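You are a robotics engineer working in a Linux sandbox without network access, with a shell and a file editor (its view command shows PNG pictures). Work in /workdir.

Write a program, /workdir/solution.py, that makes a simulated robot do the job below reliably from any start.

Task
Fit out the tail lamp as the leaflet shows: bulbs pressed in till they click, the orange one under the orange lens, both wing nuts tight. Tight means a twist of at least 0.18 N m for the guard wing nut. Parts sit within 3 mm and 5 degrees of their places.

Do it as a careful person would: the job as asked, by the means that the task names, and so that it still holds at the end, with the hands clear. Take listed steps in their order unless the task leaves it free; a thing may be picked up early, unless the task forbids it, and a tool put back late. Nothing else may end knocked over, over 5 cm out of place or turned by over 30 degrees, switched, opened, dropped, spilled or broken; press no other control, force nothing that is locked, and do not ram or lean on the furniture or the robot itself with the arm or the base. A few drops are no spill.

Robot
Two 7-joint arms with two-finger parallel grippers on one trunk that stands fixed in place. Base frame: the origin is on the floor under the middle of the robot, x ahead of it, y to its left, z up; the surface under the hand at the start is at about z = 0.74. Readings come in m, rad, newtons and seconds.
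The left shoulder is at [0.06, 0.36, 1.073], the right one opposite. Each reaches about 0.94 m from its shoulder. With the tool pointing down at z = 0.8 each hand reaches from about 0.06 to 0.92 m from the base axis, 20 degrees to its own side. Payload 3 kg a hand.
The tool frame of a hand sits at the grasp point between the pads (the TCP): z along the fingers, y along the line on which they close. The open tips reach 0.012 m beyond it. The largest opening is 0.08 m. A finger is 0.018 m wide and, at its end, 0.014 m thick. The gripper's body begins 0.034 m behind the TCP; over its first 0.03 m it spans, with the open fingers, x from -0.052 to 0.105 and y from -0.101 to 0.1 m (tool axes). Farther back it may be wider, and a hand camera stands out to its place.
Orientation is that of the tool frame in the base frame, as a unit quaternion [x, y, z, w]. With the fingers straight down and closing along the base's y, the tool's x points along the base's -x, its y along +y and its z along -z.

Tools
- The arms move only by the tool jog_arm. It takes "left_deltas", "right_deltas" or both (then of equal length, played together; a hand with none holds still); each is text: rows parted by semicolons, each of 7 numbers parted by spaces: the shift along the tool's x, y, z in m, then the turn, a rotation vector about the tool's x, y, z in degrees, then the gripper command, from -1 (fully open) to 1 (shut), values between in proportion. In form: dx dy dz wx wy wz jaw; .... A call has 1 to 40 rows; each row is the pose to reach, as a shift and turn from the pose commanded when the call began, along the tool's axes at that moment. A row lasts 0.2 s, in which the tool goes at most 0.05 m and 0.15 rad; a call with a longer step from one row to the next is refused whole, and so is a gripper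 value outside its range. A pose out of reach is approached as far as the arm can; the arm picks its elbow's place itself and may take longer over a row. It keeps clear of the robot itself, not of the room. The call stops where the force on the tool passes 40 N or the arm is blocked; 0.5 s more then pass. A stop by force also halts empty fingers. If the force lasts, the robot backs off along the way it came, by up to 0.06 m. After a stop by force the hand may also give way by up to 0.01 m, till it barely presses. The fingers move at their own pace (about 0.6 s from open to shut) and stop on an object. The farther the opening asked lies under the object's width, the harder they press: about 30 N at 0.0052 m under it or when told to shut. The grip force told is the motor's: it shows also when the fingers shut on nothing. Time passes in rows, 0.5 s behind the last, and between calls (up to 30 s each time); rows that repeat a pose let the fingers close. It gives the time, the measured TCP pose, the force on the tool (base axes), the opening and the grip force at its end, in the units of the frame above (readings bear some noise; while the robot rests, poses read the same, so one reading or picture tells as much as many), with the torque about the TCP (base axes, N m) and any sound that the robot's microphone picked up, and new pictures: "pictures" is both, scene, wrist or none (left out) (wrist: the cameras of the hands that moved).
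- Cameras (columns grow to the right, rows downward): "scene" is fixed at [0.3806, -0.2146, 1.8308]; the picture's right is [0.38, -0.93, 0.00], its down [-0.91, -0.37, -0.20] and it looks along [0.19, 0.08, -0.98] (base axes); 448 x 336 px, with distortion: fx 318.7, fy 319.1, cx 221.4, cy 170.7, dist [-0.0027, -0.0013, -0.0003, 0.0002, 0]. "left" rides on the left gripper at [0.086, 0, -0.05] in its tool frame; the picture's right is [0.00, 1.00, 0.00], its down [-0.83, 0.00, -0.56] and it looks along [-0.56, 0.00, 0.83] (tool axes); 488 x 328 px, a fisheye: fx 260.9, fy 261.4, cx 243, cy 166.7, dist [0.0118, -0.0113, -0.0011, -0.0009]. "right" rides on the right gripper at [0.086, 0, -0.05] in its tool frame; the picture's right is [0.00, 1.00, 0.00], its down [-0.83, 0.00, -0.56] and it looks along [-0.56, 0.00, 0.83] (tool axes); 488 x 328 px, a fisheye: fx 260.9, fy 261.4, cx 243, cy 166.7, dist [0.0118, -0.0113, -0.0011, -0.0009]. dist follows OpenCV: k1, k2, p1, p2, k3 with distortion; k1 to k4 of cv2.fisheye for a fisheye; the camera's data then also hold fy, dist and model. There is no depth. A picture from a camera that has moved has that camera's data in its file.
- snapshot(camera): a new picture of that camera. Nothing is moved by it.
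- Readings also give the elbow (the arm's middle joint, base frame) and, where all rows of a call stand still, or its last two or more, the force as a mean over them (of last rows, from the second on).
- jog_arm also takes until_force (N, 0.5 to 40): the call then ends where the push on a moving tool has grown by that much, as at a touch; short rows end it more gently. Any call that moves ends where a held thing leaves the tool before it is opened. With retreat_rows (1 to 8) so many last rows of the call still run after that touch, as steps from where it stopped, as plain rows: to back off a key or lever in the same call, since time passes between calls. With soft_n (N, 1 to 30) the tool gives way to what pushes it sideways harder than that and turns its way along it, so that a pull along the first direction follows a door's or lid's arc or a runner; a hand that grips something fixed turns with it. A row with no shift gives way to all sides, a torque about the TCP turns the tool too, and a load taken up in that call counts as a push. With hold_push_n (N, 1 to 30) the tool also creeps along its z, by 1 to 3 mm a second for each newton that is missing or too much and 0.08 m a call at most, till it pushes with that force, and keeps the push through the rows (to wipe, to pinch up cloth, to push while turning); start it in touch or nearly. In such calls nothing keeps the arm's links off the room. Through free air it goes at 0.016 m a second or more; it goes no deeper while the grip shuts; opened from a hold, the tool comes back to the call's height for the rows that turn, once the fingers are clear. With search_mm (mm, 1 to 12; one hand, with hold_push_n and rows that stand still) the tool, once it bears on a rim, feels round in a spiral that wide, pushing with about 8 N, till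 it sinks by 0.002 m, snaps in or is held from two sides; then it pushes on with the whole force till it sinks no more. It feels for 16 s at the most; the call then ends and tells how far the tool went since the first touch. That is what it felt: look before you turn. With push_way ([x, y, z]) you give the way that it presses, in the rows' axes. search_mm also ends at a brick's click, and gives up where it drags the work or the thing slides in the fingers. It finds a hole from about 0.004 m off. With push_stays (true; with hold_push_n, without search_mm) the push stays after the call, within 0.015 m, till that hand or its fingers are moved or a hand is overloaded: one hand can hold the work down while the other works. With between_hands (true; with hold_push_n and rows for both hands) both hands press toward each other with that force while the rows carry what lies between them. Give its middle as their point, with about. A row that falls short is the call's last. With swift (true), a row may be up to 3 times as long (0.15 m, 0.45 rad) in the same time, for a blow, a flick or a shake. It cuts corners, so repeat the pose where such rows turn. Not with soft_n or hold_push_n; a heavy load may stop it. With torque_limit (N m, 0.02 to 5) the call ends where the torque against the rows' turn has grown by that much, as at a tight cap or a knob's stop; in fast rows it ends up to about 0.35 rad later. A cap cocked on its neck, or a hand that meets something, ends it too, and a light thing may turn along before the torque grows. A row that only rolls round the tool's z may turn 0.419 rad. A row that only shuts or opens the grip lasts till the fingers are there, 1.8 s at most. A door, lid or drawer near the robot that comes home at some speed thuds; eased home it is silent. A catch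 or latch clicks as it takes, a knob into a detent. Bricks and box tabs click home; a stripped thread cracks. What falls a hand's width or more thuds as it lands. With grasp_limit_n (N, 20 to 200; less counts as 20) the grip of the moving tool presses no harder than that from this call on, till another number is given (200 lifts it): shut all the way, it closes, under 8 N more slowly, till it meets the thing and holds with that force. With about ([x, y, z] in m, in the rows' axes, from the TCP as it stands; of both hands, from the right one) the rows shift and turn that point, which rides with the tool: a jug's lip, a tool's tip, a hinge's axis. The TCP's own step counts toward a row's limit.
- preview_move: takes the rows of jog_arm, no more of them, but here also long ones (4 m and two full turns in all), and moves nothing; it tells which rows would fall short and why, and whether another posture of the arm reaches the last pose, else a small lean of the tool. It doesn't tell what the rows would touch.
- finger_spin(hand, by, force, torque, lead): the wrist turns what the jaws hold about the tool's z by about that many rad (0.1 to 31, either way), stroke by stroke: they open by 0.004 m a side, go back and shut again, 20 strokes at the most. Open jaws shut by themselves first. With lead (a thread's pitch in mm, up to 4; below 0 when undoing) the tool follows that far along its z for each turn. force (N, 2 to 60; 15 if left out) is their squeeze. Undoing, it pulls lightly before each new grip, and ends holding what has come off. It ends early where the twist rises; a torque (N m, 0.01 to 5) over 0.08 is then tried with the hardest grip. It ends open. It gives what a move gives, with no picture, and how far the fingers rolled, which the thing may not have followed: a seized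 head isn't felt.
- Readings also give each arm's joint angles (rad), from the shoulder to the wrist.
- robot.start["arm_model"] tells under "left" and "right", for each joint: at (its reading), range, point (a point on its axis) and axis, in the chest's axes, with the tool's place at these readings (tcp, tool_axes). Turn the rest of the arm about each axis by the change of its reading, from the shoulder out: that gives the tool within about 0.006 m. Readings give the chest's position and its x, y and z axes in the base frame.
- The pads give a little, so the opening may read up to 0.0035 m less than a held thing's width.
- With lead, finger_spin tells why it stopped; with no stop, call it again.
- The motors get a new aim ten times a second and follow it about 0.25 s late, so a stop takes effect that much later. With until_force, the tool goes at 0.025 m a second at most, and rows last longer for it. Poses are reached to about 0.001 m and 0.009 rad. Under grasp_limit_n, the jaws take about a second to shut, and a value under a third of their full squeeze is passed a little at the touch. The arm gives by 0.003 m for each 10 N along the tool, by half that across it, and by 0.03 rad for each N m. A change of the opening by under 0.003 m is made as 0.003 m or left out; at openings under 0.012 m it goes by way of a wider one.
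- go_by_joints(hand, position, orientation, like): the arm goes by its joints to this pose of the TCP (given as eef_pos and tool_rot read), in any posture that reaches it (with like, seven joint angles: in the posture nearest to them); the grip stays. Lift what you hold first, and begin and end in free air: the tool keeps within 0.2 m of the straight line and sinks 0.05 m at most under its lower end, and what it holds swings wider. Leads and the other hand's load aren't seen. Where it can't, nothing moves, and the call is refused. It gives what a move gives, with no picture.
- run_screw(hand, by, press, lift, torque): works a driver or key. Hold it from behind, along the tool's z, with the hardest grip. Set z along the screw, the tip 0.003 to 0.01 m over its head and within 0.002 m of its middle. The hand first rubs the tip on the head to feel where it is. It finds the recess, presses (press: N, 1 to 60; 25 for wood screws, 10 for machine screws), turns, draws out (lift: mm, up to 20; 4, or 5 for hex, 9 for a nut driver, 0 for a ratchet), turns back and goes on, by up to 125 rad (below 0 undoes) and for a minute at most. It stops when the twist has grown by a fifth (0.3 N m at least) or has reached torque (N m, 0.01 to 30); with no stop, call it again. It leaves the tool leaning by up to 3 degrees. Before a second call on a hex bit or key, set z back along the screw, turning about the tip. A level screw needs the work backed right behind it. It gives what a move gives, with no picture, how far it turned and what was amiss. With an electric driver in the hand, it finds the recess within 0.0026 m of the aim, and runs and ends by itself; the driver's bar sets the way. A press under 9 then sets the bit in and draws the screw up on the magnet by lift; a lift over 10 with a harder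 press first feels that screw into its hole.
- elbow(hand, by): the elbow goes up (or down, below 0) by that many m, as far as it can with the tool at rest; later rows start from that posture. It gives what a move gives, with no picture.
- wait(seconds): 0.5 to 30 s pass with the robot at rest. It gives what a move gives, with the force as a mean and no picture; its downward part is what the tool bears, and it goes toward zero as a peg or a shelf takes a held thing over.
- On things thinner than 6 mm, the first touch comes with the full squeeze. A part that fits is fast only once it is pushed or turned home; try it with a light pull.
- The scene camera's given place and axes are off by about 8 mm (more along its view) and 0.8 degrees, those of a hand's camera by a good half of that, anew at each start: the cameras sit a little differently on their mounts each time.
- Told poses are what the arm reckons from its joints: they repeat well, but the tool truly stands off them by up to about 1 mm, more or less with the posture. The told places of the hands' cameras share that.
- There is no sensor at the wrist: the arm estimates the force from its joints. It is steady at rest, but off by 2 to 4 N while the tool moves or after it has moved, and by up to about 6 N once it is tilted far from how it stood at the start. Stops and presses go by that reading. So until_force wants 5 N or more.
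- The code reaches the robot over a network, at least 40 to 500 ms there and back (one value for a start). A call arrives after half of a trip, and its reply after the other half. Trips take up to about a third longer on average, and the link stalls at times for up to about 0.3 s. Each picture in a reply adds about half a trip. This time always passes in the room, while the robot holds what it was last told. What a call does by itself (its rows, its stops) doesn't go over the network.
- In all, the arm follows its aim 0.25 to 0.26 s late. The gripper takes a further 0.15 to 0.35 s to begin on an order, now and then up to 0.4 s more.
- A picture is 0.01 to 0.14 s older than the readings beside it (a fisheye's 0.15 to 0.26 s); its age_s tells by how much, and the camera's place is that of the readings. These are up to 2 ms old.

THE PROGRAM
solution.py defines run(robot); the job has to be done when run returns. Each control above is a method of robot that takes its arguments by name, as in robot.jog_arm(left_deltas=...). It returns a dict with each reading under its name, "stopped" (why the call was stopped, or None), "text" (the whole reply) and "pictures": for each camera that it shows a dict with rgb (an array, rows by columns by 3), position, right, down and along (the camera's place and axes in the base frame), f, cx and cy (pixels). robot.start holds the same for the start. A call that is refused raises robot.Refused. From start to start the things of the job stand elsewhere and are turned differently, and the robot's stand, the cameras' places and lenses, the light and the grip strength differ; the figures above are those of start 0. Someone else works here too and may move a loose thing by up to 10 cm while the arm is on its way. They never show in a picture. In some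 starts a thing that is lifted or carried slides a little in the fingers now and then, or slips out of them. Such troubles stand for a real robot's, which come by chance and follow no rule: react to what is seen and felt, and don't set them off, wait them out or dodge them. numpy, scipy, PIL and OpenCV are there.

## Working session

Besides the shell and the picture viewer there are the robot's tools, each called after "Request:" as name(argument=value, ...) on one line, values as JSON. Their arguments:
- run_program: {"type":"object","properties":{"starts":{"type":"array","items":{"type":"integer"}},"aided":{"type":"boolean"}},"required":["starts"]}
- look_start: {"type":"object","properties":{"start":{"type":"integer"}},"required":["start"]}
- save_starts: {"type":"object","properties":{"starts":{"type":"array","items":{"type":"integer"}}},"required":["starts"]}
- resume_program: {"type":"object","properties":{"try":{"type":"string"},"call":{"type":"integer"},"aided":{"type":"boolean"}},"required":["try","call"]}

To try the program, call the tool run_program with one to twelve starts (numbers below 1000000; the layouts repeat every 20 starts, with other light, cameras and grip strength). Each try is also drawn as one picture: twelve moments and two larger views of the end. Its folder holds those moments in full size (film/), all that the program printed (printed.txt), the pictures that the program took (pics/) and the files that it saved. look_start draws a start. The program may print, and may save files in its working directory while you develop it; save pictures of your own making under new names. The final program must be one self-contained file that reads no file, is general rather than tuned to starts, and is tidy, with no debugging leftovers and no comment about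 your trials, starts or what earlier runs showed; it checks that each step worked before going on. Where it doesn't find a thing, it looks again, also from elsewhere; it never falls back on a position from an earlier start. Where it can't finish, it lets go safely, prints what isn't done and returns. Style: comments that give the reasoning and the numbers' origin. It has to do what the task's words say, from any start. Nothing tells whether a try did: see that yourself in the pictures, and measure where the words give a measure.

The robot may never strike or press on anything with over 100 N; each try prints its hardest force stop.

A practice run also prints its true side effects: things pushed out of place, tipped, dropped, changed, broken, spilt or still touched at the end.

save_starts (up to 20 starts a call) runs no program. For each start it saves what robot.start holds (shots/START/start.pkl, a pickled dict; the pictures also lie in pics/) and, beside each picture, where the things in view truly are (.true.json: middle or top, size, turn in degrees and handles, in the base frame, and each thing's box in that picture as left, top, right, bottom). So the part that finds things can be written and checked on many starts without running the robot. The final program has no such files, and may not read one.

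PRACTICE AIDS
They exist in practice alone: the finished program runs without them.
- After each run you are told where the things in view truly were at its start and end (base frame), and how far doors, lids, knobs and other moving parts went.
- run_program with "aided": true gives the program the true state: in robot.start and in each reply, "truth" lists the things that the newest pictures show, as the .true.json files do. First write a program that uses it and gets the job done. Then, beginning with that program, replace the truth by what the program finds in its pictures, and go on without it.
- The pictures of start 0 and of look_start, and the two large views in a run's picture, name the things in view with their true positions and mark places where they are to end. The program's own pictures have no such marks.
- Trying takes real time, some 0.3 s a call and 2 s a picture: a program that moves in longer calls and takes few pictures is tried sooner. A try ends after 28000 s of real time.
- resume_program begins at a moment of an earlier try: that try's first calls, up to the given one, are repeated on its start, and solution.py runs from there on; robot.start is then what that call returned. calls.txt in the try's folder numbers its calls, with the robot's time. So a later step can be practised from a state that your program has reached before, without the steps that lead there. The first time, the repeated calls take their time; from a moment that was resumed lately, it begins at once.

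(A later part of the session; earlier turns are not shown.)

```bash
cd /workdir && cat src/bb_parts.py src/c_hand.py
```

```text
# ------------------------------------------------------------------------------------------------
# The parts' shapes (in mm, measured from pictures and with the fingers), and their fit to pictures
# ------------------------------------------------------------------------------------------------

SOCKET_YS = (0.126, 0.042, -0.042, -0.126)  # along the lamp, from its left end
STUD_Y = 0.177


def turned(*rings, y=0):
    """The corners of a round body, from (radius, height) pairs."""
    circle = np.exp(2j * np.pi * np.arange(32) / 32)
    return np.array([(r * c.real, y + r * c.imag, z) for r, z in rings for c in circle]) * MM


def box(xs, ys, zs):
    return np.array(list(product(xs, ys, zs)), float) * MM


def wing(side):
    edge = ((6, -8.5), (11.7, -4.5), (16, 2.3), (15.2, 7.3), (12.6, 9.5), (8, 6.8), (5.1, 0))
    return np.array([(side * x, y, z) for x, z in edge for y in (-1.5, 1.5)]) * MM


def bar(xs, half_length, zs):
    """A long box in pieces, since a fisheye bends its edges."""
    ys = np.linspace(-half_length, half_length, 9)
    return [(box(xs, pair, zs), 1) for pair in zip(ys, ys[1:])]


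def slab(half_width, half_length, rounding, zs):
    """A long box with rounded corners."""
    x, y, rings = half_width - rounding, half_length - rounding, [(rounding, z) for z in zs]
    ends = [np.vstack([turned(*rings, y=end) + side * MM * X for side in (-x, x)]) for end in (-y, y)]
    return bar((-half_width, half_width), y, zs) + [(corners, 1) for corners in ends]


def guard_pieces():
    holes = [(turned((29.3, -18), y=y / MM), 0) for y in SOCKET_YS]
    return slab(40, 188, 12, (-19, -17)) + holes + bar((-7, 7), 140, (13, 19))


@dataclass(eq=False)
class Kind:
    """A kind of part. Its frame has its origin in its middle and z up as it sits in the lamp."""
    name: str
    count: int
    colour: str  # of its outline
    mark: str  # the colour that tells it from other kinds
    pieces: list  # convex bodies, as (corners, 1), and holes through those before, as (corners, 0)
    blocks: list  # what the hands must keep clear of
    rests: list  # how it can lie: (axes, height of its middle over the surface)
    yaws: range  # the turns at which it is looked for
    jolts: list  # turns in its own frame that lead from one likely wrong fit to the right one
    least_fill: float = -0.1  # see Part.filled
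    grip: float = 25  # N


def bulb_kind(name, count, colour, mark, least_fill):
    glass = turned((7.5, -7), (9.8, -3), (10, 0), (10, 14), (8.9, 18.5), (5.2, 22), (0, 23))
    pieces = [(box((-7.5, 7.5), (-1.7, 1.7), (-23, -12)), 1), (turned((10, -12.5), (10, -7)), 1), (glass, 1)]
    blocks = [block((-10, 10), (-10, 10), (-12.5, 22), 10), block((-7, 7), (-7, 7), (-23, -12), 7)]
    jolts = [turn(X, 180), turn(Z, 60), turn(Z, -60), turn(X, 180) @ turn(Z, 90), turn(X, 25), turn(X, -25)]
    return Kind(name, count, colour, mark, pieces, blocks, [(turn(Y, 90), 0.010)], range(0, 360, 20), jolts, least_fill)


def round_kind(name, count, colour, pieces, blocks, height):
    jolts = [turn(way(b), 16) for b in range(0, 360, 90)]
    return Kind(name, count, colour, colour, pieces, blocks, [(np.eye(3), height)], range(1), jolts)


def lens_kind(colour, count):
    pieces = [(turned((28.5, -15.5), (28.5, -9), (26, 11.5), (14, 14.6), (0, 15.5)), 1),
              (turned((33, -10), (33, -8)), 1)]
    blocks = [block((-28.5, 28.5), (-28.5, 28.5), (-15.5, 15.5), 28.5), block((-33, 33), (-33, 33), (-10, -8), 33)]
    return round_kind(f"{colour} lens", count, colour, pieces, blocks, 0.0155)


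CLEAR_BULB = bulb_kind("clear bulb", 3, "grey", "grey", -0.1)
ORANGE_BULB = bulb_kind("orange bulb", 1, "orange and grey", "orange", -0.5)
ORANGE_LENS, RED_LENS, WHITE_LENS = lens_kind("orange", 1), lens_kind("red", 2), lens_kind("white", 1)
# A bowl's outer wall mirrors the wood, so only its mouth and the hole in its floor show.
BOWL = round_kind("bowl", 4, "mirror", [(turned((29, 11)), 1), (turned((11.5, -9)), 0)],
                  [block((-29, 29), (-29, 29), (-11, 11), 29)], 0.011)
GUARD = Kind("guard", 1, "grey", "grey", guard_pieces(),
             [block((-40, 40), (-188, 188), (-19, -17), 12), block((-7, 7), (-140, 140), (-17, 19))],
             [(np.eye(3), 0.019)], range(-90, 90, 3), [], grip=60)
# A nut lies on its body and one wing tip, rolled by 18 degrees, or on both tips, or stands on its base.
NUT = Kind("wing nut", 2, "brass", "brass", [(turned((6.9, -9.5), (6.9, 0)), 1), (wing(1), 1), (wing(-1), 1)],
           [block((-7, 7), (-7, 7), (-9.5, 0), 7), block((-16, 16), (-1.5, 1.5), (-5, 9.5))],
           [(turn(X, 90) @ turn(Z, roll), 0.007) for roll in (-18, 18)]
           + [(turn(X, 120), 0.006), (np.eye(3), 0.0095)], range(0, 360, 20),
           [turn(Z, 36), turn(Z, -36), turn(X, 45), turn(X, -45), turn(Y, 45), turn(Y, -45), turn(X, 90),
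            turn(X, -90), turn(Z, 90)])
# The housing on its label plate; the frame's origin is in its top.
LAMP_BODY = Kind("lamp", 1, "not wood", "not wood", slab(42, 190, 14, (-36, 0)) + bar((-56, 50), 194, (-38, -33)),
                 [], [], range(1), [])
BULBS, LENSES = (ORANGE_BULB, CLEAR_BULB), (ORANGE_LENS, RED_LENS, WHITE_LENS)
KINDS = (RED_LENS, ORANGE_LENS, GUARD, WHITE_LENS, BOWL, ORANGE_BULB, CLEAR_BULB, NUT)  # the plainest first


@dataclass(eq=False)
class Part:
    kind: Kind
    centre: np.ndarray
    axes: np.ndarray
    match: float = 0.0  # how well the pictures bear out its outline, 0 to 1

    def at(self, local):
        return self.centre + np.asarray(local) @ self.axes.T

    def placed(self, origin, axes):
        return Part(self.kind, origin + axes @ self.centre, axes @ self.axes, self.match)

    def within(self, origin, axes):
        """The same part, told in another frame."""
        return self.placed(-origin @ axes, axes.T)

    @property
    def blocks(self):
        return [b.placed(self.centre, self.axes) for b in self.kind.blocks]

    @property
    def corners(self):
        return self.at(np.vstack([corners for corners, _ in self.kind.pieces]))

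    @property
    def hull(self):
        """The corners of the whole part; those of a bowl leave out its wall."""
        return self.at(turned((29, -11), (29, 11))) if self.kind is BOWL else self.corners

    @property
    def skin(self):
        return np.vstack([b.skin(0.004) for b in self.blocks])

    @property
    def tilt(self):
        return angle_between(self.axes[:, 2], Z)

    def draw(self, shape, to_pixels):
        canvas = np.zeros(shape, np.uint8)
        for corners, solid in self.kind.pieces:
            hull = cv2.convexHull(np.round(to_pixels(self.at(corners)) * 16).astype(np.int32))
            cv2.fillConvexPoly(canvas, hull, solid, shift=4)
        return canvas

    def silhouette(self, view):
        return self.draw(view.hidden.shape, view.pixels)

    def outline(self, view):
        """Points on the part's outline as this view sees it, with their outward normals in the picture."""
        points, normals = [], []
        for corners, solid in self.kind.pieces:
            corners = self.at(corners)
            uv = view.pixels(corners)
            ring = cv2.convexHull(uv.astype(np.float32), returnPoints=False)[:, 0]
            ring = np.append(ring, ring[0])
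            sides = np.diff(uv[ring], axis=0)
            lengths = np.linalg.norm(sides, axis=1) + 1e-9
            along = np.append(0, np.cumsum(lengths))
            where = np.interp(np.arange(0, along[-1] - 1e-6, 2), along, np.arange(len(ring)))
            side, share = where.astype(int), (where % 1)[:, None]
            points.append(corners[ring[side]] * (1 - share) + corners[ring[side + 1]] * share)
            normals.append((sides / lengths[:, None])[side, ::-1] * [1, -1] * (1 if solid else -1))
        points, normals = np.concatenate(points), np.concatenate(normals)
        across = view.pixels(points)[:, None] + normals[:, None] * np.array([[-1.5], [2.5]])
        inside, outside = lookup(self.silhouette(view).astype(np.float32), across).T
        keep = (inside > 0.5) & (outside < 0.5)
        return points[keep], normals[keep]

    def edges(self, view, reach):
        """The visible outline points, their normals, and where along these the picture's edge lies.

        Gives that distance in pixels and the edge's strength from 0 to 1.
        """
        points, normals = self.outline(view)
        steps = np.arange(-reach - 2, reach + 2.01, 0.25)
        across = view.pixels(points)[:, None] + normals[:, None] * steps[:, None]
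        seen = lookup(1 - view.hidden, across[:, np.abs(steps) <= 2]).all(1)
        if not seen.any():
            return points[seen], normals[seen], np.zeros(0), np.zeros(0)
        profile = cv2.GaussianBlur(lookup(view.unlikeness(self.kind.colour), across[seen]), (0, 1), 2.0)
        rise = (profile[:, 12:-4] - profile[:, 4:-12]) * (1 - 0.3 * (steps[8:-8] / reach) ** 2)
        return points[seen], normals[seen], steps[8 + rise.argmax(1)], np.clip(rise.max(1) / 1.5 - 0.2, 0, 1)

    def visible(self, view):
        """The share of the part that lies in the picture and is not hidden."""
        return view.sample(1 - view.hidden, self.corners[None]).mean()

    def agreement(self, views):
        """The share of the visible outline that lies on an edge of the part's colour."""
        miss, strength = np.hstack([self.edges(view, 4)[2:] for view in views])
        return np.sum(np.exp(-((miss - 0.3) / 1.6) ** 2) * (strength > 0.25)) / max(len(miss), 20)

    def filled(self, views):
        """+1 if the colour that marks its kind fills the part's silhouette, -1 if there is none of it."""
        values = np.concatenate([view.likeness(self.kind.mark)[self.silhouette(view) > view.hidden] for view in views])
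        return values.sum() / max(len(values), 1)


def refine(part, views, slack=(0.02, 0.02, 0.02, 30, 30, 30), frame_axes=np.eye(3)):
    """Shifts and turns the part till its outline lies on the edges of its colour in all views.

    `slack` is how far it may be off along and about the frame's axes (m, degrees). One more unknown,
    an even swelling of the outline, keeps blur from being mistaken for nearness.
    """
    stiff = np.diag(np.r_[slack[:3], np.radians(slack[3:]), 0.1] ** -2.0)
    so_far = np.zeros(7)
    size = np.ptp(views[0].pixels(part.at(part.kind.pieces[-1][0])), axis=0).max()
    for reach in np.geomspace(np.clip(size / 7, 5, 16), 2, 7).round().tolist() + [2]:
        rows, misses, weights = [], [], []
        for view in views:
            points, normals, miss, strength = part.edges(view, reach)
            nudges = [np.broadcast_to(a, points.shape) for a in frame_axes.T]
            nudges += [np.cross(a, points - part.centre) for a in frame_axes.T]
            motion = (view.pixels(points + 1e-5 * np.array(nudges)) - view.pixels(points)) / 1e-5
            rows.append(np.column_stack([*(motion * normals).sum(2), np.ones(len(points))]))
            misses.append(miss - so_far[6])
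            weights.append(strength / (1 + (misses[-1] / (0.4 * reach)) ** 2))
        rows, misses, weights = np.concatenate(rows), np.concatenate(misses), np.concatenate(weights)
        step = np.linalg.solve(rows.T * weights @ rows + stiff, rows.T * weights @ misses - stiff @ so_far)
        so_far += step
        spin = Rotation.from_rotvec(frame_axes @ step[3:6]).as_matrix()
        part = Part(part.kind, part.centre + frame_axes @ step[:3], spin @ part.axes)
    part.match = part.agreement(views)
    return part


def settle(part, views):
    """Refines from the given pose, and from poses that are easily mistaken for the one found."""
    slack = (0.02, 0.02, 0.02, 30, 30, 30) if len(views) > 1 else (0.02, 0.02, 0.001, 5, 5, 30)
    best = refine(part, views, slack)
    bulk = (part.corners.mean(0) - part.centre) @ part.axes
    for jolt in part.kind.jolts:
        if best.match < 0.85:
            axes = best.axes @ jolt
            other = refine(Part(part.kind, best.at(bulk) - axes @ bulk, axes), views, slack)
            best = other if other.match > best.match else best
    return best


# ------------------------------------------------------------------------------------------------
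# Arms
# ------------------------------------------------------------------------------------------------

# The hand's shape in its tool frame: the gripper's body, a bracket, the camera and the wrist.
BODY_BLOCKS = [block((-20, 20), (-102, 102), (-110, -34)), block((-52, -20), (-16, 16), (-80, -45)),
               block((20, 112), (-13, 13), (-85, -50)), block((-48, 48), (-48, 48), (-230, -110), 48)]
FINGERTIP = 0.012  # beyond the TCP


def finger_blocks(opening):
    """Both fingers in the tool frame; each slants outward from its pad up to the body."""
    w = opening / MM / 2
    return [block((-x, x), (side * (w + inner), side * (w + outer)), zs) for side in (1, -1)
            for x, inner, outer, zs in ((9, 0, 14, (-8, 12)), (10, 3, 20, (-17, -8)), (11, 6, 27, (-34, -17)))]


def sighting(point, distance, axes):
    """The pose with these axes that has the point in the middle of the hand's picture."""
    return point - axes @ (CAMERA_AT + CAMERA_ALONG * distance), axes


class Hand:
    """One arm with its gripper and camera. A pose is (TCP, tool axes) in the base frame."""

    def __init__(self, robot, readings, name):
        self.robot, self.readings, self.name = robot, readings, name
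        self.side = 1 if name == "left" else -1
        self.chest = np.array(readings["chest position"])
        self.model = {key: np.array(value) for key, value in readings["arm_model"][name].items()}
        self.shoulder = self.chest + self.model["point"][0]
        self.opening = self.width  # the opening last asked for
        self.held = None  # the part in the fingers, told in the tool frame
        self.heard = ""  # the sounds during this hand's moves
        # Set by calibration: the camera's seat and colour cast, and what this arm tells too much.
        self.mount, self.dark_grey, self.bias = np.zeros(6), np.ones(3), np.zeros(3)

    def read(self, key):
        return self.readings[f"{self.name}_{key}"]

    @property
    def tcp(self):
        return self.read("eef_pos") - self.bias

    @property
    def axes(self):
        return Rotation.from_quat(self.read("tool_rot")).as_matrix()

    @property
    def width(self):
        return self.read("gripper_width")

    @property
    def blocks(self):
        return [b.placed(self.tcp, self.axes) for b in finger_blocks(self.width) + BODY_BLOCKS]

    def outward(self, point):
        return bearing(point - self.shoulder)

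    def easy_yaw(self, point):
        """The yaw at which the last joint stands in the middle of its range of 328 degrees."""
        return self.outward(point) - 45 * self.side

    def lean_and_yaw(self, point, axes):
        """Splits an orientation; the yaw is unwrapped so that no turn runs through the joint's stop."""
        hinge = np.cross(-Z, axes[:, 2])
        lean = unit(hinge) * np.arctan2(np.linalg.norm(hinge), -axes[2, 2])
        yaw = bearing(Rotation.from_rotvec(-lean).as_matrix() @ axes @ DOWN[:, 0])
        easy = self.easy_yaw(point)
        return lean, easy + wrap(yaw - easy)

    def wring(self, point, axes):
        """How far the last joint stands from the middle of its range in this pose."""
        return abs(self.lean_and_yaw(point, axes)[1] - self.easy_yaw(point))

    def within_reach(self, point, axes):
        """A quick test, from the arm's model.

        The wrist lies 0.21 m behind the TCP and 0.088 m off the tool's axis. Upper arm and forearm
        are 0.327 and 0.393 m long, and the forearm's own axis dips 12 degrees more. Fingers that point
        farther outward than that axis would make the wrist flip over.
        """
        back = point - 0.21 * axes[:, 2] - self.shoulder
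        wrist = back - 0.088 * unit(back - axes[:, 2] * (back @ axes[:, 2]))
        span = np.linalg.norm(wrist)
        if not 0.2 < span < 0.711:
            return False
        dip = np.degrees(np.arccos((span ** 2 + 0.393 ** 2 - 0.327 ** 2) / (2 * span * 0.393))) + 12
        lean = np.degrees(np.arctan2(axes[:, 2] @ way(bearing(wrist)), -axes[2, 2]))
        return lean < angle_between(wrist, -Z) - dip + 5 and self.wring(point, axes) + angle_between(axes[:, 2], -Z) < 154

    def pose_at(self, joints):
        """The pose at these joint angles (rad), by the robot's own model of the arm."""
        model = self.model
        point, axes = model["tcp"], model["tool_axes"].T
        spins = Rotation.from_rotvec(model["axis"] * (joints - model["at"])[:, None]).as_matrix()
        for pivot, spin in zip(model["point"][::-1], spins[::-1]):
            point, axes = pivot + spin @ (point - pivot), spin @ axes
        return self.chest + point - self.bias, axes

    def posture(self, pose):
        """The joint angles for this pose, with the elbow straight up or nearly so; None if there are none."""
        point, axes = pose

        def misses(joints, upright):
            at, turned_to = self.pose_at(joints)
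            return np.r_[at - point, 0.1 * (turned_to - axes).ravel(), upright * joints[2]]

        outward, (low, high) = self.outward(point), self.model["range"].T
        yaw = self.lean_and_yaw(point, axes)[1]
        guess = np.radians([-self.side * outward, 20, 0, 115, 0, 45, self.side * (yaw - outward)])
        joints = np.clip(guess, low + 0.1, high - 0.1)
        for upright in (0.05, 0.002):
            fit = least_squares(misses, joints, bounds=(low + 0.05, high - 0.05), ftol=1e-4, args=(upright,))
            joints = fit.x
            if np.abs(fit.fun[:-1]).max() < MM and abs(joints[2]) < 0.5:
                return joints
        return None

    def swing_to(self, pose, joints, halvings=2):
        """Goes by the joints: straight moves alone let the elbow drift, till it meets the wall.

        Where the robot finds no way, it is given the same way in halves.
        """
        point, axes = pose
        try:
            stopped = self.call(self.robot.go_by_joints, hand=self.name, position=(point + self.bias).tolist(),
                                orientation=Rotation.from_matrix(axes).as_quat().tolist(), like=joints.tolist())
        except Refusal:
            if not halvings:
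                raise
            midway = (self.read("joint angles") + joints) / 2
            self.swing_to(self.pose_at(midway), midway, halvings - 1)
            return self.swing_to(pose, joints, halvings - 1)
        if stopped:
            raise Trouble(f"the {self.name} hand did not get where it was sent ({stopped})")

    def steps(self, poses, stride=0.045, swing=8.0):
        """Cuts the way through the poses into rows of at most this stride and swing."""
        rows, (p0, r0) = [], (self.tcp, self.axes)
        for p1, r1 in poses:
            (lean0, yaw0), (lean1, yaw1) = self.lean_and_yaw(p0, r0), self.lean_and_yaw(p1, r1)
            angle = np.degrees(np.linalg.norm(lean1 - lean0)) + abs(yaw1 - yaw0)
            count = int(max(1, np.ceil(np.linalg.norm(p1 - p0) / stride), np.ceil(angle / swing)))
            for f in np.arange(1, count + 1) / count:
                lean = Rotation.from_rotvec(lean0 + f * (lean1 - lean0)).as_matrix()
                rows.append((p0 + f * (p1 - p0), lean @ tool(yaw0 + f * (yaw1 - yaw0))))
            p0, r0 = p1, r1
        return rows

    def deltas(self, rows):
        p0, r0 = self.tcp, self.axes
        jaw = np.clip(1 - self.opening / 0.04, -1, 1)
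        numbers = [[*(r0.T @ (p - p0)), *Rotation.from_matrix(r0.T @ r).as_rotvec(degrees=True), jaw]
                   for p, r in rows]
        return {f"{self.name}_deltas": ";".join(" ".join(f"{v:.5f}" for v in row) for row in numbers)}

    def call(self, control, **arguments):
        """One call; tells why it was stopped ('' if it wasn't)."""
        width = self.width
        try:
            reply = control(**arguments)
        except self.robot.Refused as refusal:
            raise Refusal(f"a move was refused: {refusal}")
        self.readings.clear()
        self.readings.update(reply)
        self.heard += str(reply.get("heard") or "")
        stopped = reply["stopped"] or ""
        if self.held and ("left the tool" in stopped or self.width < 0.4 * width):
            name, self.held = self.held.kind.name, None
            raise Trouble(f"the {name} slipped out of the {self.name} hand")
        return stopped

    def play(self, rows, **options):
        for first in range(0, len(rows), 40):
            stopped = self.call(self.robot.jog_arm, **self.deltas(rows[first:first + 40]), **options)
            if stopped:
                return stopped
        return ""

    def move(self, *poses, stride=0.045):
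        """Goes through free air. Each pose is told twice, so that the arm doesn't cut the corner."""
        stopped = self.play(self.steps([pose for pose in poses for _ in range(2)], stride))
        if not stopped and np.linalg.norm(self.tcp - poses[-1][0]) > 0.004:
            stopped = self.play(self.steps(poses[-1:] * 2, stride))  # a load had bent the arm at the start
        if stopped or np.linalg.norm(self.tcp - poses[-1][0]) > 0.008:
            raise Trouble(f"the {self.name} hand did not get where it was sent ({stopped or 'out of reach'})")

    def shift(self, by, stride=0.02):
        self.move((self.tcp + by, self.axes), stride=stride)

    def roll(self, point, axes, degrees, swing=22.0, **options):
        """From this pose, turns about the tool's z alone, which may go faster than other turns."""
        angles = np.linspace(0, degrees, int(np.ceil(abs(degrees) / swing)) + 1)[1:]
        rows = self.steps([(point, axes)], 0.007) + [(point, axes @ turn(Z, angle)) for angle in angles]
        return self.play(rows, **options)

    def home_in(self, pose):
        """The joints stick a little, so the arm lands up to a millimetre off; it is sent again if so."""
        for _ in range(4):
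            if np.linalg.norm(self.tcp - pose[0]) < 0.6 * MM:
                return
            self.play(self.steps([pose, pose]))

    def feel(self, pose, force=8, stride=0.004):
        """Goes toward the pose till it touches, the last 6 mm slowly; tells how far short it stopped."""
        point, axes = pose
        rest = [(point + unit(self.tcp - point) * mm * MM, axes) for mm in (6, 4.5, 3, 1.5, 0)]
        self.play(self.steps(rest, stride), until_force=force)
        return np.linalg.norm(self.tcp - point)

    def press(self):
        """Presses down till something snaps or the robot's limit of 40 N is near, and eases off again.

        The arm gives by 0.3 mm for each newton, so each step adds 7 N at most.
        """
        start, asked = self.tcp[2], 0.0
        while asked < 0.02 and "snap" not in self.heard and self.read("contact_force")[2] < 34:
            if self.play([(self.tcp - 2 * MM * Z, self.axes)]):
                return
            asked += 2 * MM
        self.play([(at_height(self.tcp, 2 * self.tcp[2] - start + asked), self.axes)])

    def stand(self, rows=1, **options):
        """Rows that don't move, for the grip or for the robot's own ways of pressing."""
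        row = f"0 0 0 0 0 0 {np.clip(1 - self.opening / 0.04, -1, 1):.4f}"
        return self.call(self.robot.jog_arm, **{f"{self.name}_deltas": ";".join([row] * rows)}, **options)

    def shut(self, force):
        self.opening = 0.0
        self.stand(grasp_limit_n=force)

    def open(self, opening):
        self.held, self.opening = None, opening
        self.stand()

    def look(self):
        """A new picture, with the hand's own fingers and body masked."""
        view = View(self.robot.snapshot(camera=self.name)["pictures"][self.name], self.mount, self.dark_grey, self.bias)
        view.hide([b.grown(2 * MM) for b in self.blocks[:7]])
        return view
```

```bash
cd /workdir && cat src/d_lamp.py src/e_bench.py src/f_grasps.py
```

```text
# ------------------------------------------------------------------------------------------------
# Finding the lamp, and with it the true seat of each hand camera
# ------------------------------------------------------------------------------------------------

TABLE_Z, BOARD_Z, HOUSING_Z = 0.740, 0.752, 0.790
SOCKET_Z = 0.7736  # top of the four pale socket discs, 22 mm across


@dataclass
class Lamp:
    """The lamp's frame, with its origin on the floor under the middle of the socket row."""
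    middle: np.ndarray
    yaw: float

    @property
    def axes(self):
        return turn(Z, self.yaw)

    def at(self, x, y, z):
        return at_height(self.middle, 0) + self.axes @ [x, y, z]

    def place(self, blocks):
        return [b.placed(self.at(0, 0, 0), self.axes) for b in blocks]


def find_socket_row(view):
    """The lamp, roughly: four pale discs in a row, each in a black well. None if not seen."""
    points = grid(np.array([0.6, 0.0, SOCKET_Z]), 0.24, 0.42, 2 * MM)
    seen = view.sample(np.ones(view.rgb.shape[:2], np.float32), points) > 0.99
    light = np.log(view.sample(view.rgb.mean(2), points) + 8)
    radius = np.hypot(*np.mgrid[-12:13, -12:13]) * 2 * MM
    disc, well = radius <= 10 * MM, (radius >= 19 * MM) & (radius <= 24 * MM)
    brightest_well = cv2.dilate(light, well.astype(np.uint8))
    contrast = cv2.filter2D(light, -1, disc / disc.sum()) - brightest_well
    contrast = cv2.dilate(np.clip(contrast, 0, 0.5) * seen, np.ones((3, 3), np.uint8))
    best = (0.0, None, None)
    for yaw in range(-30, 31):
        total = sum(np.roll(contrast, np.round(-y * way(yaw + 90)[:2] / (2 * MM)).astype(int), (0, 1))
                    for y in SOCKET_YS)
        total = cv2.GaussianBlur(total, (0, 0), 1.0)
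        if total.max() > best[0]:
            best = (total.max(), points[np.unravel_index(total.argmax(), total.shape)], yaw)
    return Lamp(*best[1:]) if best[0] > 1.6 else None


def socket_pixel(view, guess):
    """Where the socket disc near the guess shows in the picture; None unless it is seen whole."""
    step = 0.25 * MM
    for half in (0.028, 0.018):
        points = grid(guess, half, half, step)
        grey = view.sample(view.rgb.mean(2), points)
        pale = grey > (np.percentile(grey, 92) + np.percentile(grey, 30)) / 2
        outlines = cv2.findContours(pale.astype(np.uint8), cv2.RETR_EXTERNAL, cv2.CHAIN_APPROX_NONE)[0]
        discs = []
        for outline in outlines:
            radius = cv2.minEnclosingCircle(outline)[1]
            if 9 * MM < radius * step < 14 * MM and cv2.contourArea(outline) > 0.88 * np.pi * radius ** 2:
                discs.append(cv2.moments(outline))
        if len(discs) != 1:
            return None
        guess = points[0, 0] + np.array([discs[0]["m01"], discs[0]["m10"], 0]) / discs[0]["m00"] * step
    return view.pixels(guess)


def calibrate(views, rough):
    """Fits a camera's mount and the lamp's place to the socket discs, as seen from several sides.

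    The mount's told place is off by millimetres, while the fits of this job leave about one.
    """
    seen = [(view, y, socket_pixel(view, rough.at(0, y, SOCKET_Z))) for view in views for y in SOCKET_YS]
    seen = [s for s in seen if s[2] is not None]

    def misses(q):
        for view in views:
            view.calibrate(q[:6], view.dark_grey)
        errors = [view.pixels(at_height(q[6:8], SOCKET_Z) + y * way(q[8] + 90)) - uv for view, y, uv in seen]
        return np.concatenate(errors + [q[:3] / 0.025, q[3:6] / 0.05])  # a weak pull to the told mount

    fit = least_squares(misses, np.r_[np.zeros(6), rough.middle[:2], rough.yaw], x_scale=[MM] * 8 + [0.1],
                        loss="soft_l1", f_scale=0.4)
    if len(seen) < 2 * len(views) or np.median(np.abs(misses(fit.x))) > 0.5:
        raise Trouble("the sockets were not seen well enough to place the camera")
    return fit.x[:6], Lamp(at_height(fit.x[6:8], SOCKET_Z), fit.x[8])


def housing_colour(views, lamp):
    """The mean colour of the housing's top between the wells, without its glints."""
    strips = np.concatenate([grid(lamp.at(0, y, HOUSING_Z), 0.03, 0.006, 2 * MM) for y in (-0.084, 0, 0.084)])
    colours = np.concatenate([view.sample(view.rgb, strips).reshape(-1, 3) for view in views])
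    colours = colours[colours.min(1) > 1]
    return colours[colours[:, 1] <= np.percentile(colours[:, 1], 80)].mean(0)


# ------------------------------------------------------------------------------------------------
# The bench: what is fixed round the lamp, and where the parts were last seen
# ------------------------------------------------------------------------------------------------

# Blocks in the lamp's frame (x away from the robot, y to its left, z from the floor).
TABLE = block((-330, 430), (-575, 575), (600, 740))
WALL = block((-900, 900), (-700, -575), (600, 2000))
BOARD = block((-58.5, 260), (-398, 398), (740, 752))
HOUSING = block((-45, 45), (-191, 191), (752, 790), 12)
LABEL_STRIP = block((-57, 46), (-193, 193), (752, 755))
GROMMET = block((-9, 9), (185, 204), (755, 780))
STUDS = [block((-3, 3), (y - 3, y + 3), (790, 812), 3) for y in (STUD_Y / MM, -STUD_Y / MM)]
HOLDERS = [block((x - 9, x + 9), (y - 14, y + 14), (752, 764)) for x in (-13, 46.5) for y in (249.5, 309)]
PEGS = [block((119, 124), (y - 2.5, y + 2.5), (752, 760), 2.5) for y in (249, 314)]
LEAFLET = block((-2, 60), (-240, 240), (0, 310)).placed(np.array([0.283, 0, TABLE_Z]), turn(Y, 30))

# Where each kind belongs: its places along the lamp, as the leaflet shows them, and the height of its middle.
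SEATS = {ORANGE_BULB: (SOCKET_YS[:1], 0.787), CLEAR_BULB: (SOCKET_YS[1:], 0.787), BOWL: (SOCKET_YS, 0.773),
         ORANGE_LENS: (SOCKET_YS[:1], 0.801), RED_LENS: (SOCKET_YS[1:3], 0.801), WHITE_LENS: (SOCKET_YS[3:], 0.801),
         GUARD: ((0,), 0.814), NUT: ((STUD_Y, -STUD_Y), 0.807)}

GOOD_MATCH = 0.5  # right fits come to 0.6 to 0.95, wrong ones to under 0.45


class Bench:
    def __init__(self, lamp):
        self.lamp = lamp
        self.loose, self.fitted = [], []
        self.ground = lamp.place([TABLE, BOARD])
        self.fixed = lamp.place([*HOLDERS, *PEGS, WALL, LEAFLET])

    def surface(self, points):
        """The height of the table or the board under these points."""
        return np.where(self.ground[1].distance(np.asarray(points) * [1, 1, 0] + Z * 0.746) < 0, BOARD_Z, TABLE_Z)

    def lamp_blocks(self):
        return self.lamp.place([HOUSING, LABEL_STRIP, GROMMET, *STUDS]) + [b for p in self.fitted for b in p.blocks]

    def obstacles(self, but=()):
        return self.fixed + self.lamp_blocks() + [b for p in self.loose if p not in but for b in p.blocks]

    def missing(self, kind):
        return kind.count - sum(p.kind is kind for p in self.loose + self.fitted)

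    def seat(self, kind):
        """The next part of this kind as it is to sit. The sockets' slots run along the lamp."""
        ys, z = SEATS[kind]
        free = [place for place in (self.lamp.at(0, y, z) for y in ys)
                if not any(p.kind is kind and level_distance(p.centre, place) < 0.02 for p in self.fitted)]
        return Part(kind, free[0], self.lamp.axes @ turn(Z, 90 if kind in BULBS else 0))

    def follow_lamp(self, views):
        """The lamp stands loose. Its outline tells its place to 3 mm, so only a farther move is taken for real."""
        for view in views:
            view.hide([b.grown(2 * MM) for p in self.fitted for b in p.blocks])
        was = Part(LAMP_BODY, at_height(self.lamp.middle, HOUSING_Z), self.lamp.axes)
        now = refine(was, views, (0.02, 0.02, 1e-5, 0.001, 0.001, 10))
        if now.match > GOOD_MATCH and np.linalg.norm(now.corners - was.corners, axis=1).max() > 3.5 * MM:
            self.fitted = [p.within(was.centre, was.axes).placed(now.centre, now.axes) for p in self.fitted]
            self.lamp = Lamp(now.centre, bearing(now.axes[:, 0]))

    def update(self, views, middle, half):
        """Brings what is known of the loose parts up to date, in a square round this point."""
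        for view in views:
            view.hide([b.grown(2 * MM) for b in self.lamp_blocks() + self.fixed[-1:]])
        near = [p for p in self.loose if np.abs(p.centre - middle)[:2].max() < half and best_views(p, views)]
        self.loose = [p for p in self.loose if p not in near]
        for part in self.loose:
            cover(part, views)
        for kind in KINDS:
            for part in near:
                if part.kind is kind:
                    self.admit(part, views)
            for guess in self.guesses(kind, views, middle, half + 0.1) if self.missing(kind) else ():
                if self.missing(kind):
                    self.admit(guess, views)

    def admit(self, guess, views):
        """Fits the guess to the pictures, and keeps it if it matches and lies free on the bench."""
        clear = best_views(guess, views)
        if not clear or guess.filled(clear) < -0.7:
            return
        part = settle(guess, clear)
        seen = part.match > GOOD_MATCH and part.filled(views) > part.kind.least_fill and best_views(part, clear)
        lies = TABLE_Z - 0.008 < part.hull[:, 2].min() < BOARD_Z + 0.02
        if seen and lies and distances(part.skin, self.obstacles(), 0.01).min() > -0.007:
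            cover(part, views)
            self.loose.append(self.rested(part, unit(part.centre - np.mean([v.place for v in clear], 0))))

    def rested(self, part, sight):
        """Pictures tell distance and tilt least well, so a part that nearly lies flat is laid flat."""
        axes, off = part.axes, wrap(part.tilt, 90)
        if abs(off) < 7:
            axes = turn(np.cross(axes[:, 2], Z), off) @ axes
        gap = distances(Part(part.kind, part.centre, axes).hull, self.ground, 0.01).min()
        return Part(part.kind, part.centre - sight / sight[2] * gap * (gap < 0.004), axes, part.match)

    def guesses(self, kind, views, middle, half, step=2.5 * MM):
        """Likely poses of this kind: where its shape from above best fits a map of its colour."""
        points = grid(at_height(middle, 0), min(half, 0.32), half, step)
        points[..., 2] = self.surface(points)
        shown = kind.rests[0][1] + np.vstack([corners for corners, _ in kind.pieces])[:, 2].mean() * kind.rests[0][0][2, 2]
        colour = np.array([view.sample(view.likeness(kind.colour), points + Z * shown) for view in views])
        evidence = colour.sum(0) / np.maximum(1, (colour != 0).sum(0)).astype(np.float32)
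        evidence *= self.ground[0].distance(points - 0.07 * Z) < -0.02  # what lies beyond the table is pale too
        poses = [(turn(Z, yaw) @ axes, height) for axes, height in kind.rests for yaw in kind.yaws]
        reach = int(max(np.linalg.norm(corners, axis=1).max() for corners, _ in kind.pieces) / step) + 4
        scores = []
        for axes, _ in poses:
            shape = Part(kind, np.zeros(3), axes).draw((2 * reach + 1,) * 2, lambda p: p[:, 1::-1] / step + reach)
            rim = cv2.dilate(shape, np.ones((7, 7), np.uint8)) - cv2.dilate(shape, np.ones((3, 3), np.uint8))
            template = 0.7 * shape / shape.sum() - 0.3 * rim / rim.sum()
            scores.append(cv2.filter2D(evidence, -1, template, borderType=cv2.BORDER_CONSTANT))
        score, which = np.max(scores, 0), np.argmax(scores, 0)
        for _ in range(12):
            cell = np.unravel_index(score.argmax(), score.shape)
            if score[cell] < 0.0:
                return
            axes, height = poses[which[cell]]
            yield Part(kind, points[cell] + Z * height, axes)
            score[np.linalg.norm(points - points[cell], axis=-1) < 0.6 * reach * step] = -1


def best_views(part, views):
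    """The two nearest views that show most of the part."""
    enough = 0.45 if part.kind is GUARD else 0.7
    clear = [view for view in views if part.visible(view) > enough]
    return sorted(clear, key=lambda view: np.linalg.norm(view.place - part.centre))[:2]


def cover(part, views):
    """Hides a part that is accounted for, so that it isn't taken for something else."""
    for view in views:
        if part.visible(view) > 0:
            view.hidden |= cv2.dilate(part.silhouette(view), np.ones((3, 3), np.uint8))


# ------------------------------------------------------------------------------------------------
# Grasps: the ways to take each kind of part, and the room that the hand needs for them
# ------------------------------------------------------------------------------------------------

@dataclass(eq=False)
class Grasp:
    tcp: np.ndarray
    axes: np.ndarray
    opening: float  # on the way in and out
    width: float  # that the jaws read when shut on the part
    cost: float = 0.0
    slack: float = 2.5 * MM  # by how much that reading may be off
    feel: float = 0.0  # how much deeper the fingers may go, to rest on what is under them
    attitude: np.ndarray = None  # how the hand is to lean when it lays the part down, if not as it took it

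    @property
    def pose(self):
        return self.tcp, self.axes

    def backed_off(self, distance):
        return self.tcp - distance * self.axes[:, 2], self.axes


def round_grasps(part, direct):
    """Across the top of a bowl or lens. The pads take 8 mm of a bowl's wall, and stay above a lens's flange."""
    rise, width = (0.015, 0.057) if part.kind is BOWL else (0.0105, 0.056)
    ups = [part.axes[:, 2]] if direct else [part.axes[:, 2], Z]
    for up, yaw, lean in product(ups, range(0, 360, 15), (0, 8) if direct else (0, 12, 24)):
        axes = frame(way(yaw), -up) @ turn(Y, -lean)
        for opening, extra in ((0.070, 0), (0.064, 1)):
            yield Grasp(part.centre + rise * part.axes[:, 2], axes, opening, width, lean / 4 + extra)


def bulb_grasps(part, direct):
    """A direct grasp takes the collar's end, camera toward the blade, and leaves the dome to the other hand."""
    dome = part.axes[:, 2]
    level = unit(at_height(dome, 0))
    ways = [(frame(-dome, -Z + dome * dome[2]), (-6, -9))]
    if not direct:
        ways = [(frame(side * level, -Z), (-9, -3, 3, 9, 15)) for side in (1, -1)]
    for axes, alongs in ways:
        for along, roll, rise, opening in product(alongs, (0, 12, -12, 24, -24), (6, 8), (28, 25)):
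            rolled = axes @ turn(X, roll)
            cost = abs(roll) / 8 + (rise - 6) / 2 + (28 - opening) / 3 + abs(along - (-6 if direct else 3)) / 6
            yield Grasp(part.centre + (along * dome - rise * rolled[:, 2]) * MM, rolled, opening * MM, 0.019, cost)
    if direct:
        return
    for side, aside in product((90, -90), (0, 3, -3)):
        axes = frame(turn(Z, side) @ level, -Z)  # end to end, for a bulb that lies against something
        yield Grasp(part.centre + (aside * axes[:, 0] + 5 * Z) * MM, axes, 0.054, 0.045, 6 + abs(aside) / 3, 5 * MM)
    # A bulb wedged between things is pinched by the very tips, which hold till 3 mm over its axis.
    for side, along, roll, rise in product((1, -1), (-6, 3, 9), (0, 12, -12), (13, 15.5)):
        axes = frame(side * dome, -Z + dome * dome[2]) @ turn(X, roll)
        cost = 4 + abs(roll) / 8 + (rise - 13) + abs(along - 3) / 6
        yield Grasp(part.centre + (along * dome - rise * axes[:, 2]) * MM, axes, 0.026, 0.018, cost, 3.5 * MM, 3 * MM)


def guard_grasps(part, direct):
    """By the middle of its bar, 14 by 6 mm. A leaning hand reaches farther, but lets the guard rock."""
    for side, lean in product((1, -1), (0,) if direct else range(10, 40, 3)):
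        outward = unit(part.axes[:, 0] * part.axes[0, 0])
        axes = turn(np.cross(outward, Z), lean) @ frame(side * np.cross(Z, outward), -Z)
        width = 0.0136 if direct else 0.0155
        yield Grasp(part.at([0, 0, 0.016]) - 0.004 * axes[:, 2], axes, 0.028, width, lean / 10)


def standing(nut):
    return nut.tilt < 30


def nut_grasps(part, direct):
    """A standing nut is taken by the flats of its wings, and goes to its stud.

    A nut on its side is pinched between base and wings, and goes to the other hand; the left wrist
    can only offer it with the wings toward the tool's -y. All other grasps serve to lay it so.
    """
    if standing(part):
        for side in (1, -1):
            yield Grasp(part.centre + 0.013 * Z, frame(side * part.axes[:, 0], -Z), 0.016, 0.003)
        return
    ground = max(part.hull[:, 2].min(), BOARD_Z if part.centre[2] > BOARD_Z + 3 * MM else TABLE_Z)
    wings = unit(at_height(part.axes[:, 2], 0))

    def reaching(point, axes):
        """The TCP that has the point in line with the fingers, whose lowest edge is 1 mm over the ground."""
        height = ground + MM + 0.009 * abs(axes[2, 0]) - FINGERTIP * axes[2, 2]
        return point + axes[:, 2] * (height - point[2]) / axes[2, 2]

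    if direct:
        for lean in (0, 9, -9, 18, -18):
            axes = frame(np.cross(wings, Z), -Z) @ turn(Y, lean)
            if abs(part.tilt - 90) < 12 and abs(axes[:, 2] @ part.axes[:, 0]) < 0.4:
                yield Grasp(reaching(part.centre - MM * wings, axes), axes, 0.028, 0.0173, abs(abs(lean) - 9) / 12, 1.5 * MM)
        return
    if part.tilt > 102 and abs(part.axes[2, 0]) < 0.17:  # on both wing tips: it is tipped onto its side
        for side, lean in product((1, -1), (16, 0)):
            axes = frame(side * wings, -Z) @ turn(Y, -lean * side)
            attitude = turn(np.cross(wings, Z), part.tilt - 85) @ axes
            yield Grasp(reaching(part.at(0.0023 * Z), axes), axes, 0.040, 0.031, 1 - lean / 16, 3 * MM, 0, attitude)
    for yaw, lean, aside in product(bearing(wings) + np.arange(0, 360, 15), (0, 8, 16, 24), (0, 5, -5)):
        axes = frame(way(yaw), -Z) @ turn(Y, -lean)
        span = (part.corners - part.centre) @ axes[:, 1]
        middle = part.centre + axes[:, 1] * (span.max() + span.min()) / 2 + aside * MM * way(yaw)
        askew = abs(wrap(yaw - bearing(wings) - 90, 180))
        cost = 4 + lean / 8 + askew / 5 + abs(aside) / 3
        yield Grasp(reaching(middle, axes), axes, round(np.ptp(span) + 0.009, 3), 0.020, cost, 0.014)


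def grasps(part, direct):
    """The direct grasps serve to fit the part; the others only to lay it down in a better place."""
    ways = {CLEAR_BULB: bulb_grasps, ORANGE_BULB: bulb_grasps, GUARD: guard_grasps, NUT: nut_grasps}
    return ways.get(part.kind, round_grasps)(part, direct)


@lru_cache
def hand_skin(opening, width):
    """Points on the hand, with the fingers both open and shut, and the extra room that each needs.

    The body meets things far harder than the fingers do, so it keeps farther off.
    """
    fingers = np.vstack([b.skin(0.0045) for b in finger_blocks(opening) + finger_blocks(width)])
    body = np.vstack([b.skin(0.012) for b in BODY_BLOCKS])
    return np.vstack([fingers, body]), np.r_[np.zeros(len(fingers)), np.full(len(body), 5 * MM)]


def room(poses, opening, width, obstacles, cap):
    """The gap between the hand and the nearest obstacle in each of the poses."""
    points, extra = hand_skin(opening, width)
    placed = np.array([tcp + points @ axes.T for tcp, axes in poses])
    return np.minimum((distances(placed, obstacles, cap + extra.max()) - extra).min(1), cap)


def ranked(hand, options, obstacles, ground):
    """The grasps that this hand can reach and has room for, as (cost, grasp), the best first."""
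    scored, ample = [], 6 * MM
    # Fingers may come close to the ground's top at no cost, but not to the board's edge.
    obstacles = obstacles + [b.placed(-ample * Z, np.eye(3)) for b in ground]
    for g in options:
        if hand.within_reach(*g.pose) and room([g.pose], g.opening, g.width, ground, MM)[0] > 0:
            gap = room([g.pose], g.opening, g.width, obstacles, ample)[0]
            if gap > 1.2 * MM:
                scored.append((g.cost + ((ample - gap) / (2 * MM)) ** 2 + (hand.wring(*g.pose) / 120) ** 2, g))
    return sorted(scored, key=lambda pair: pair[0])
```

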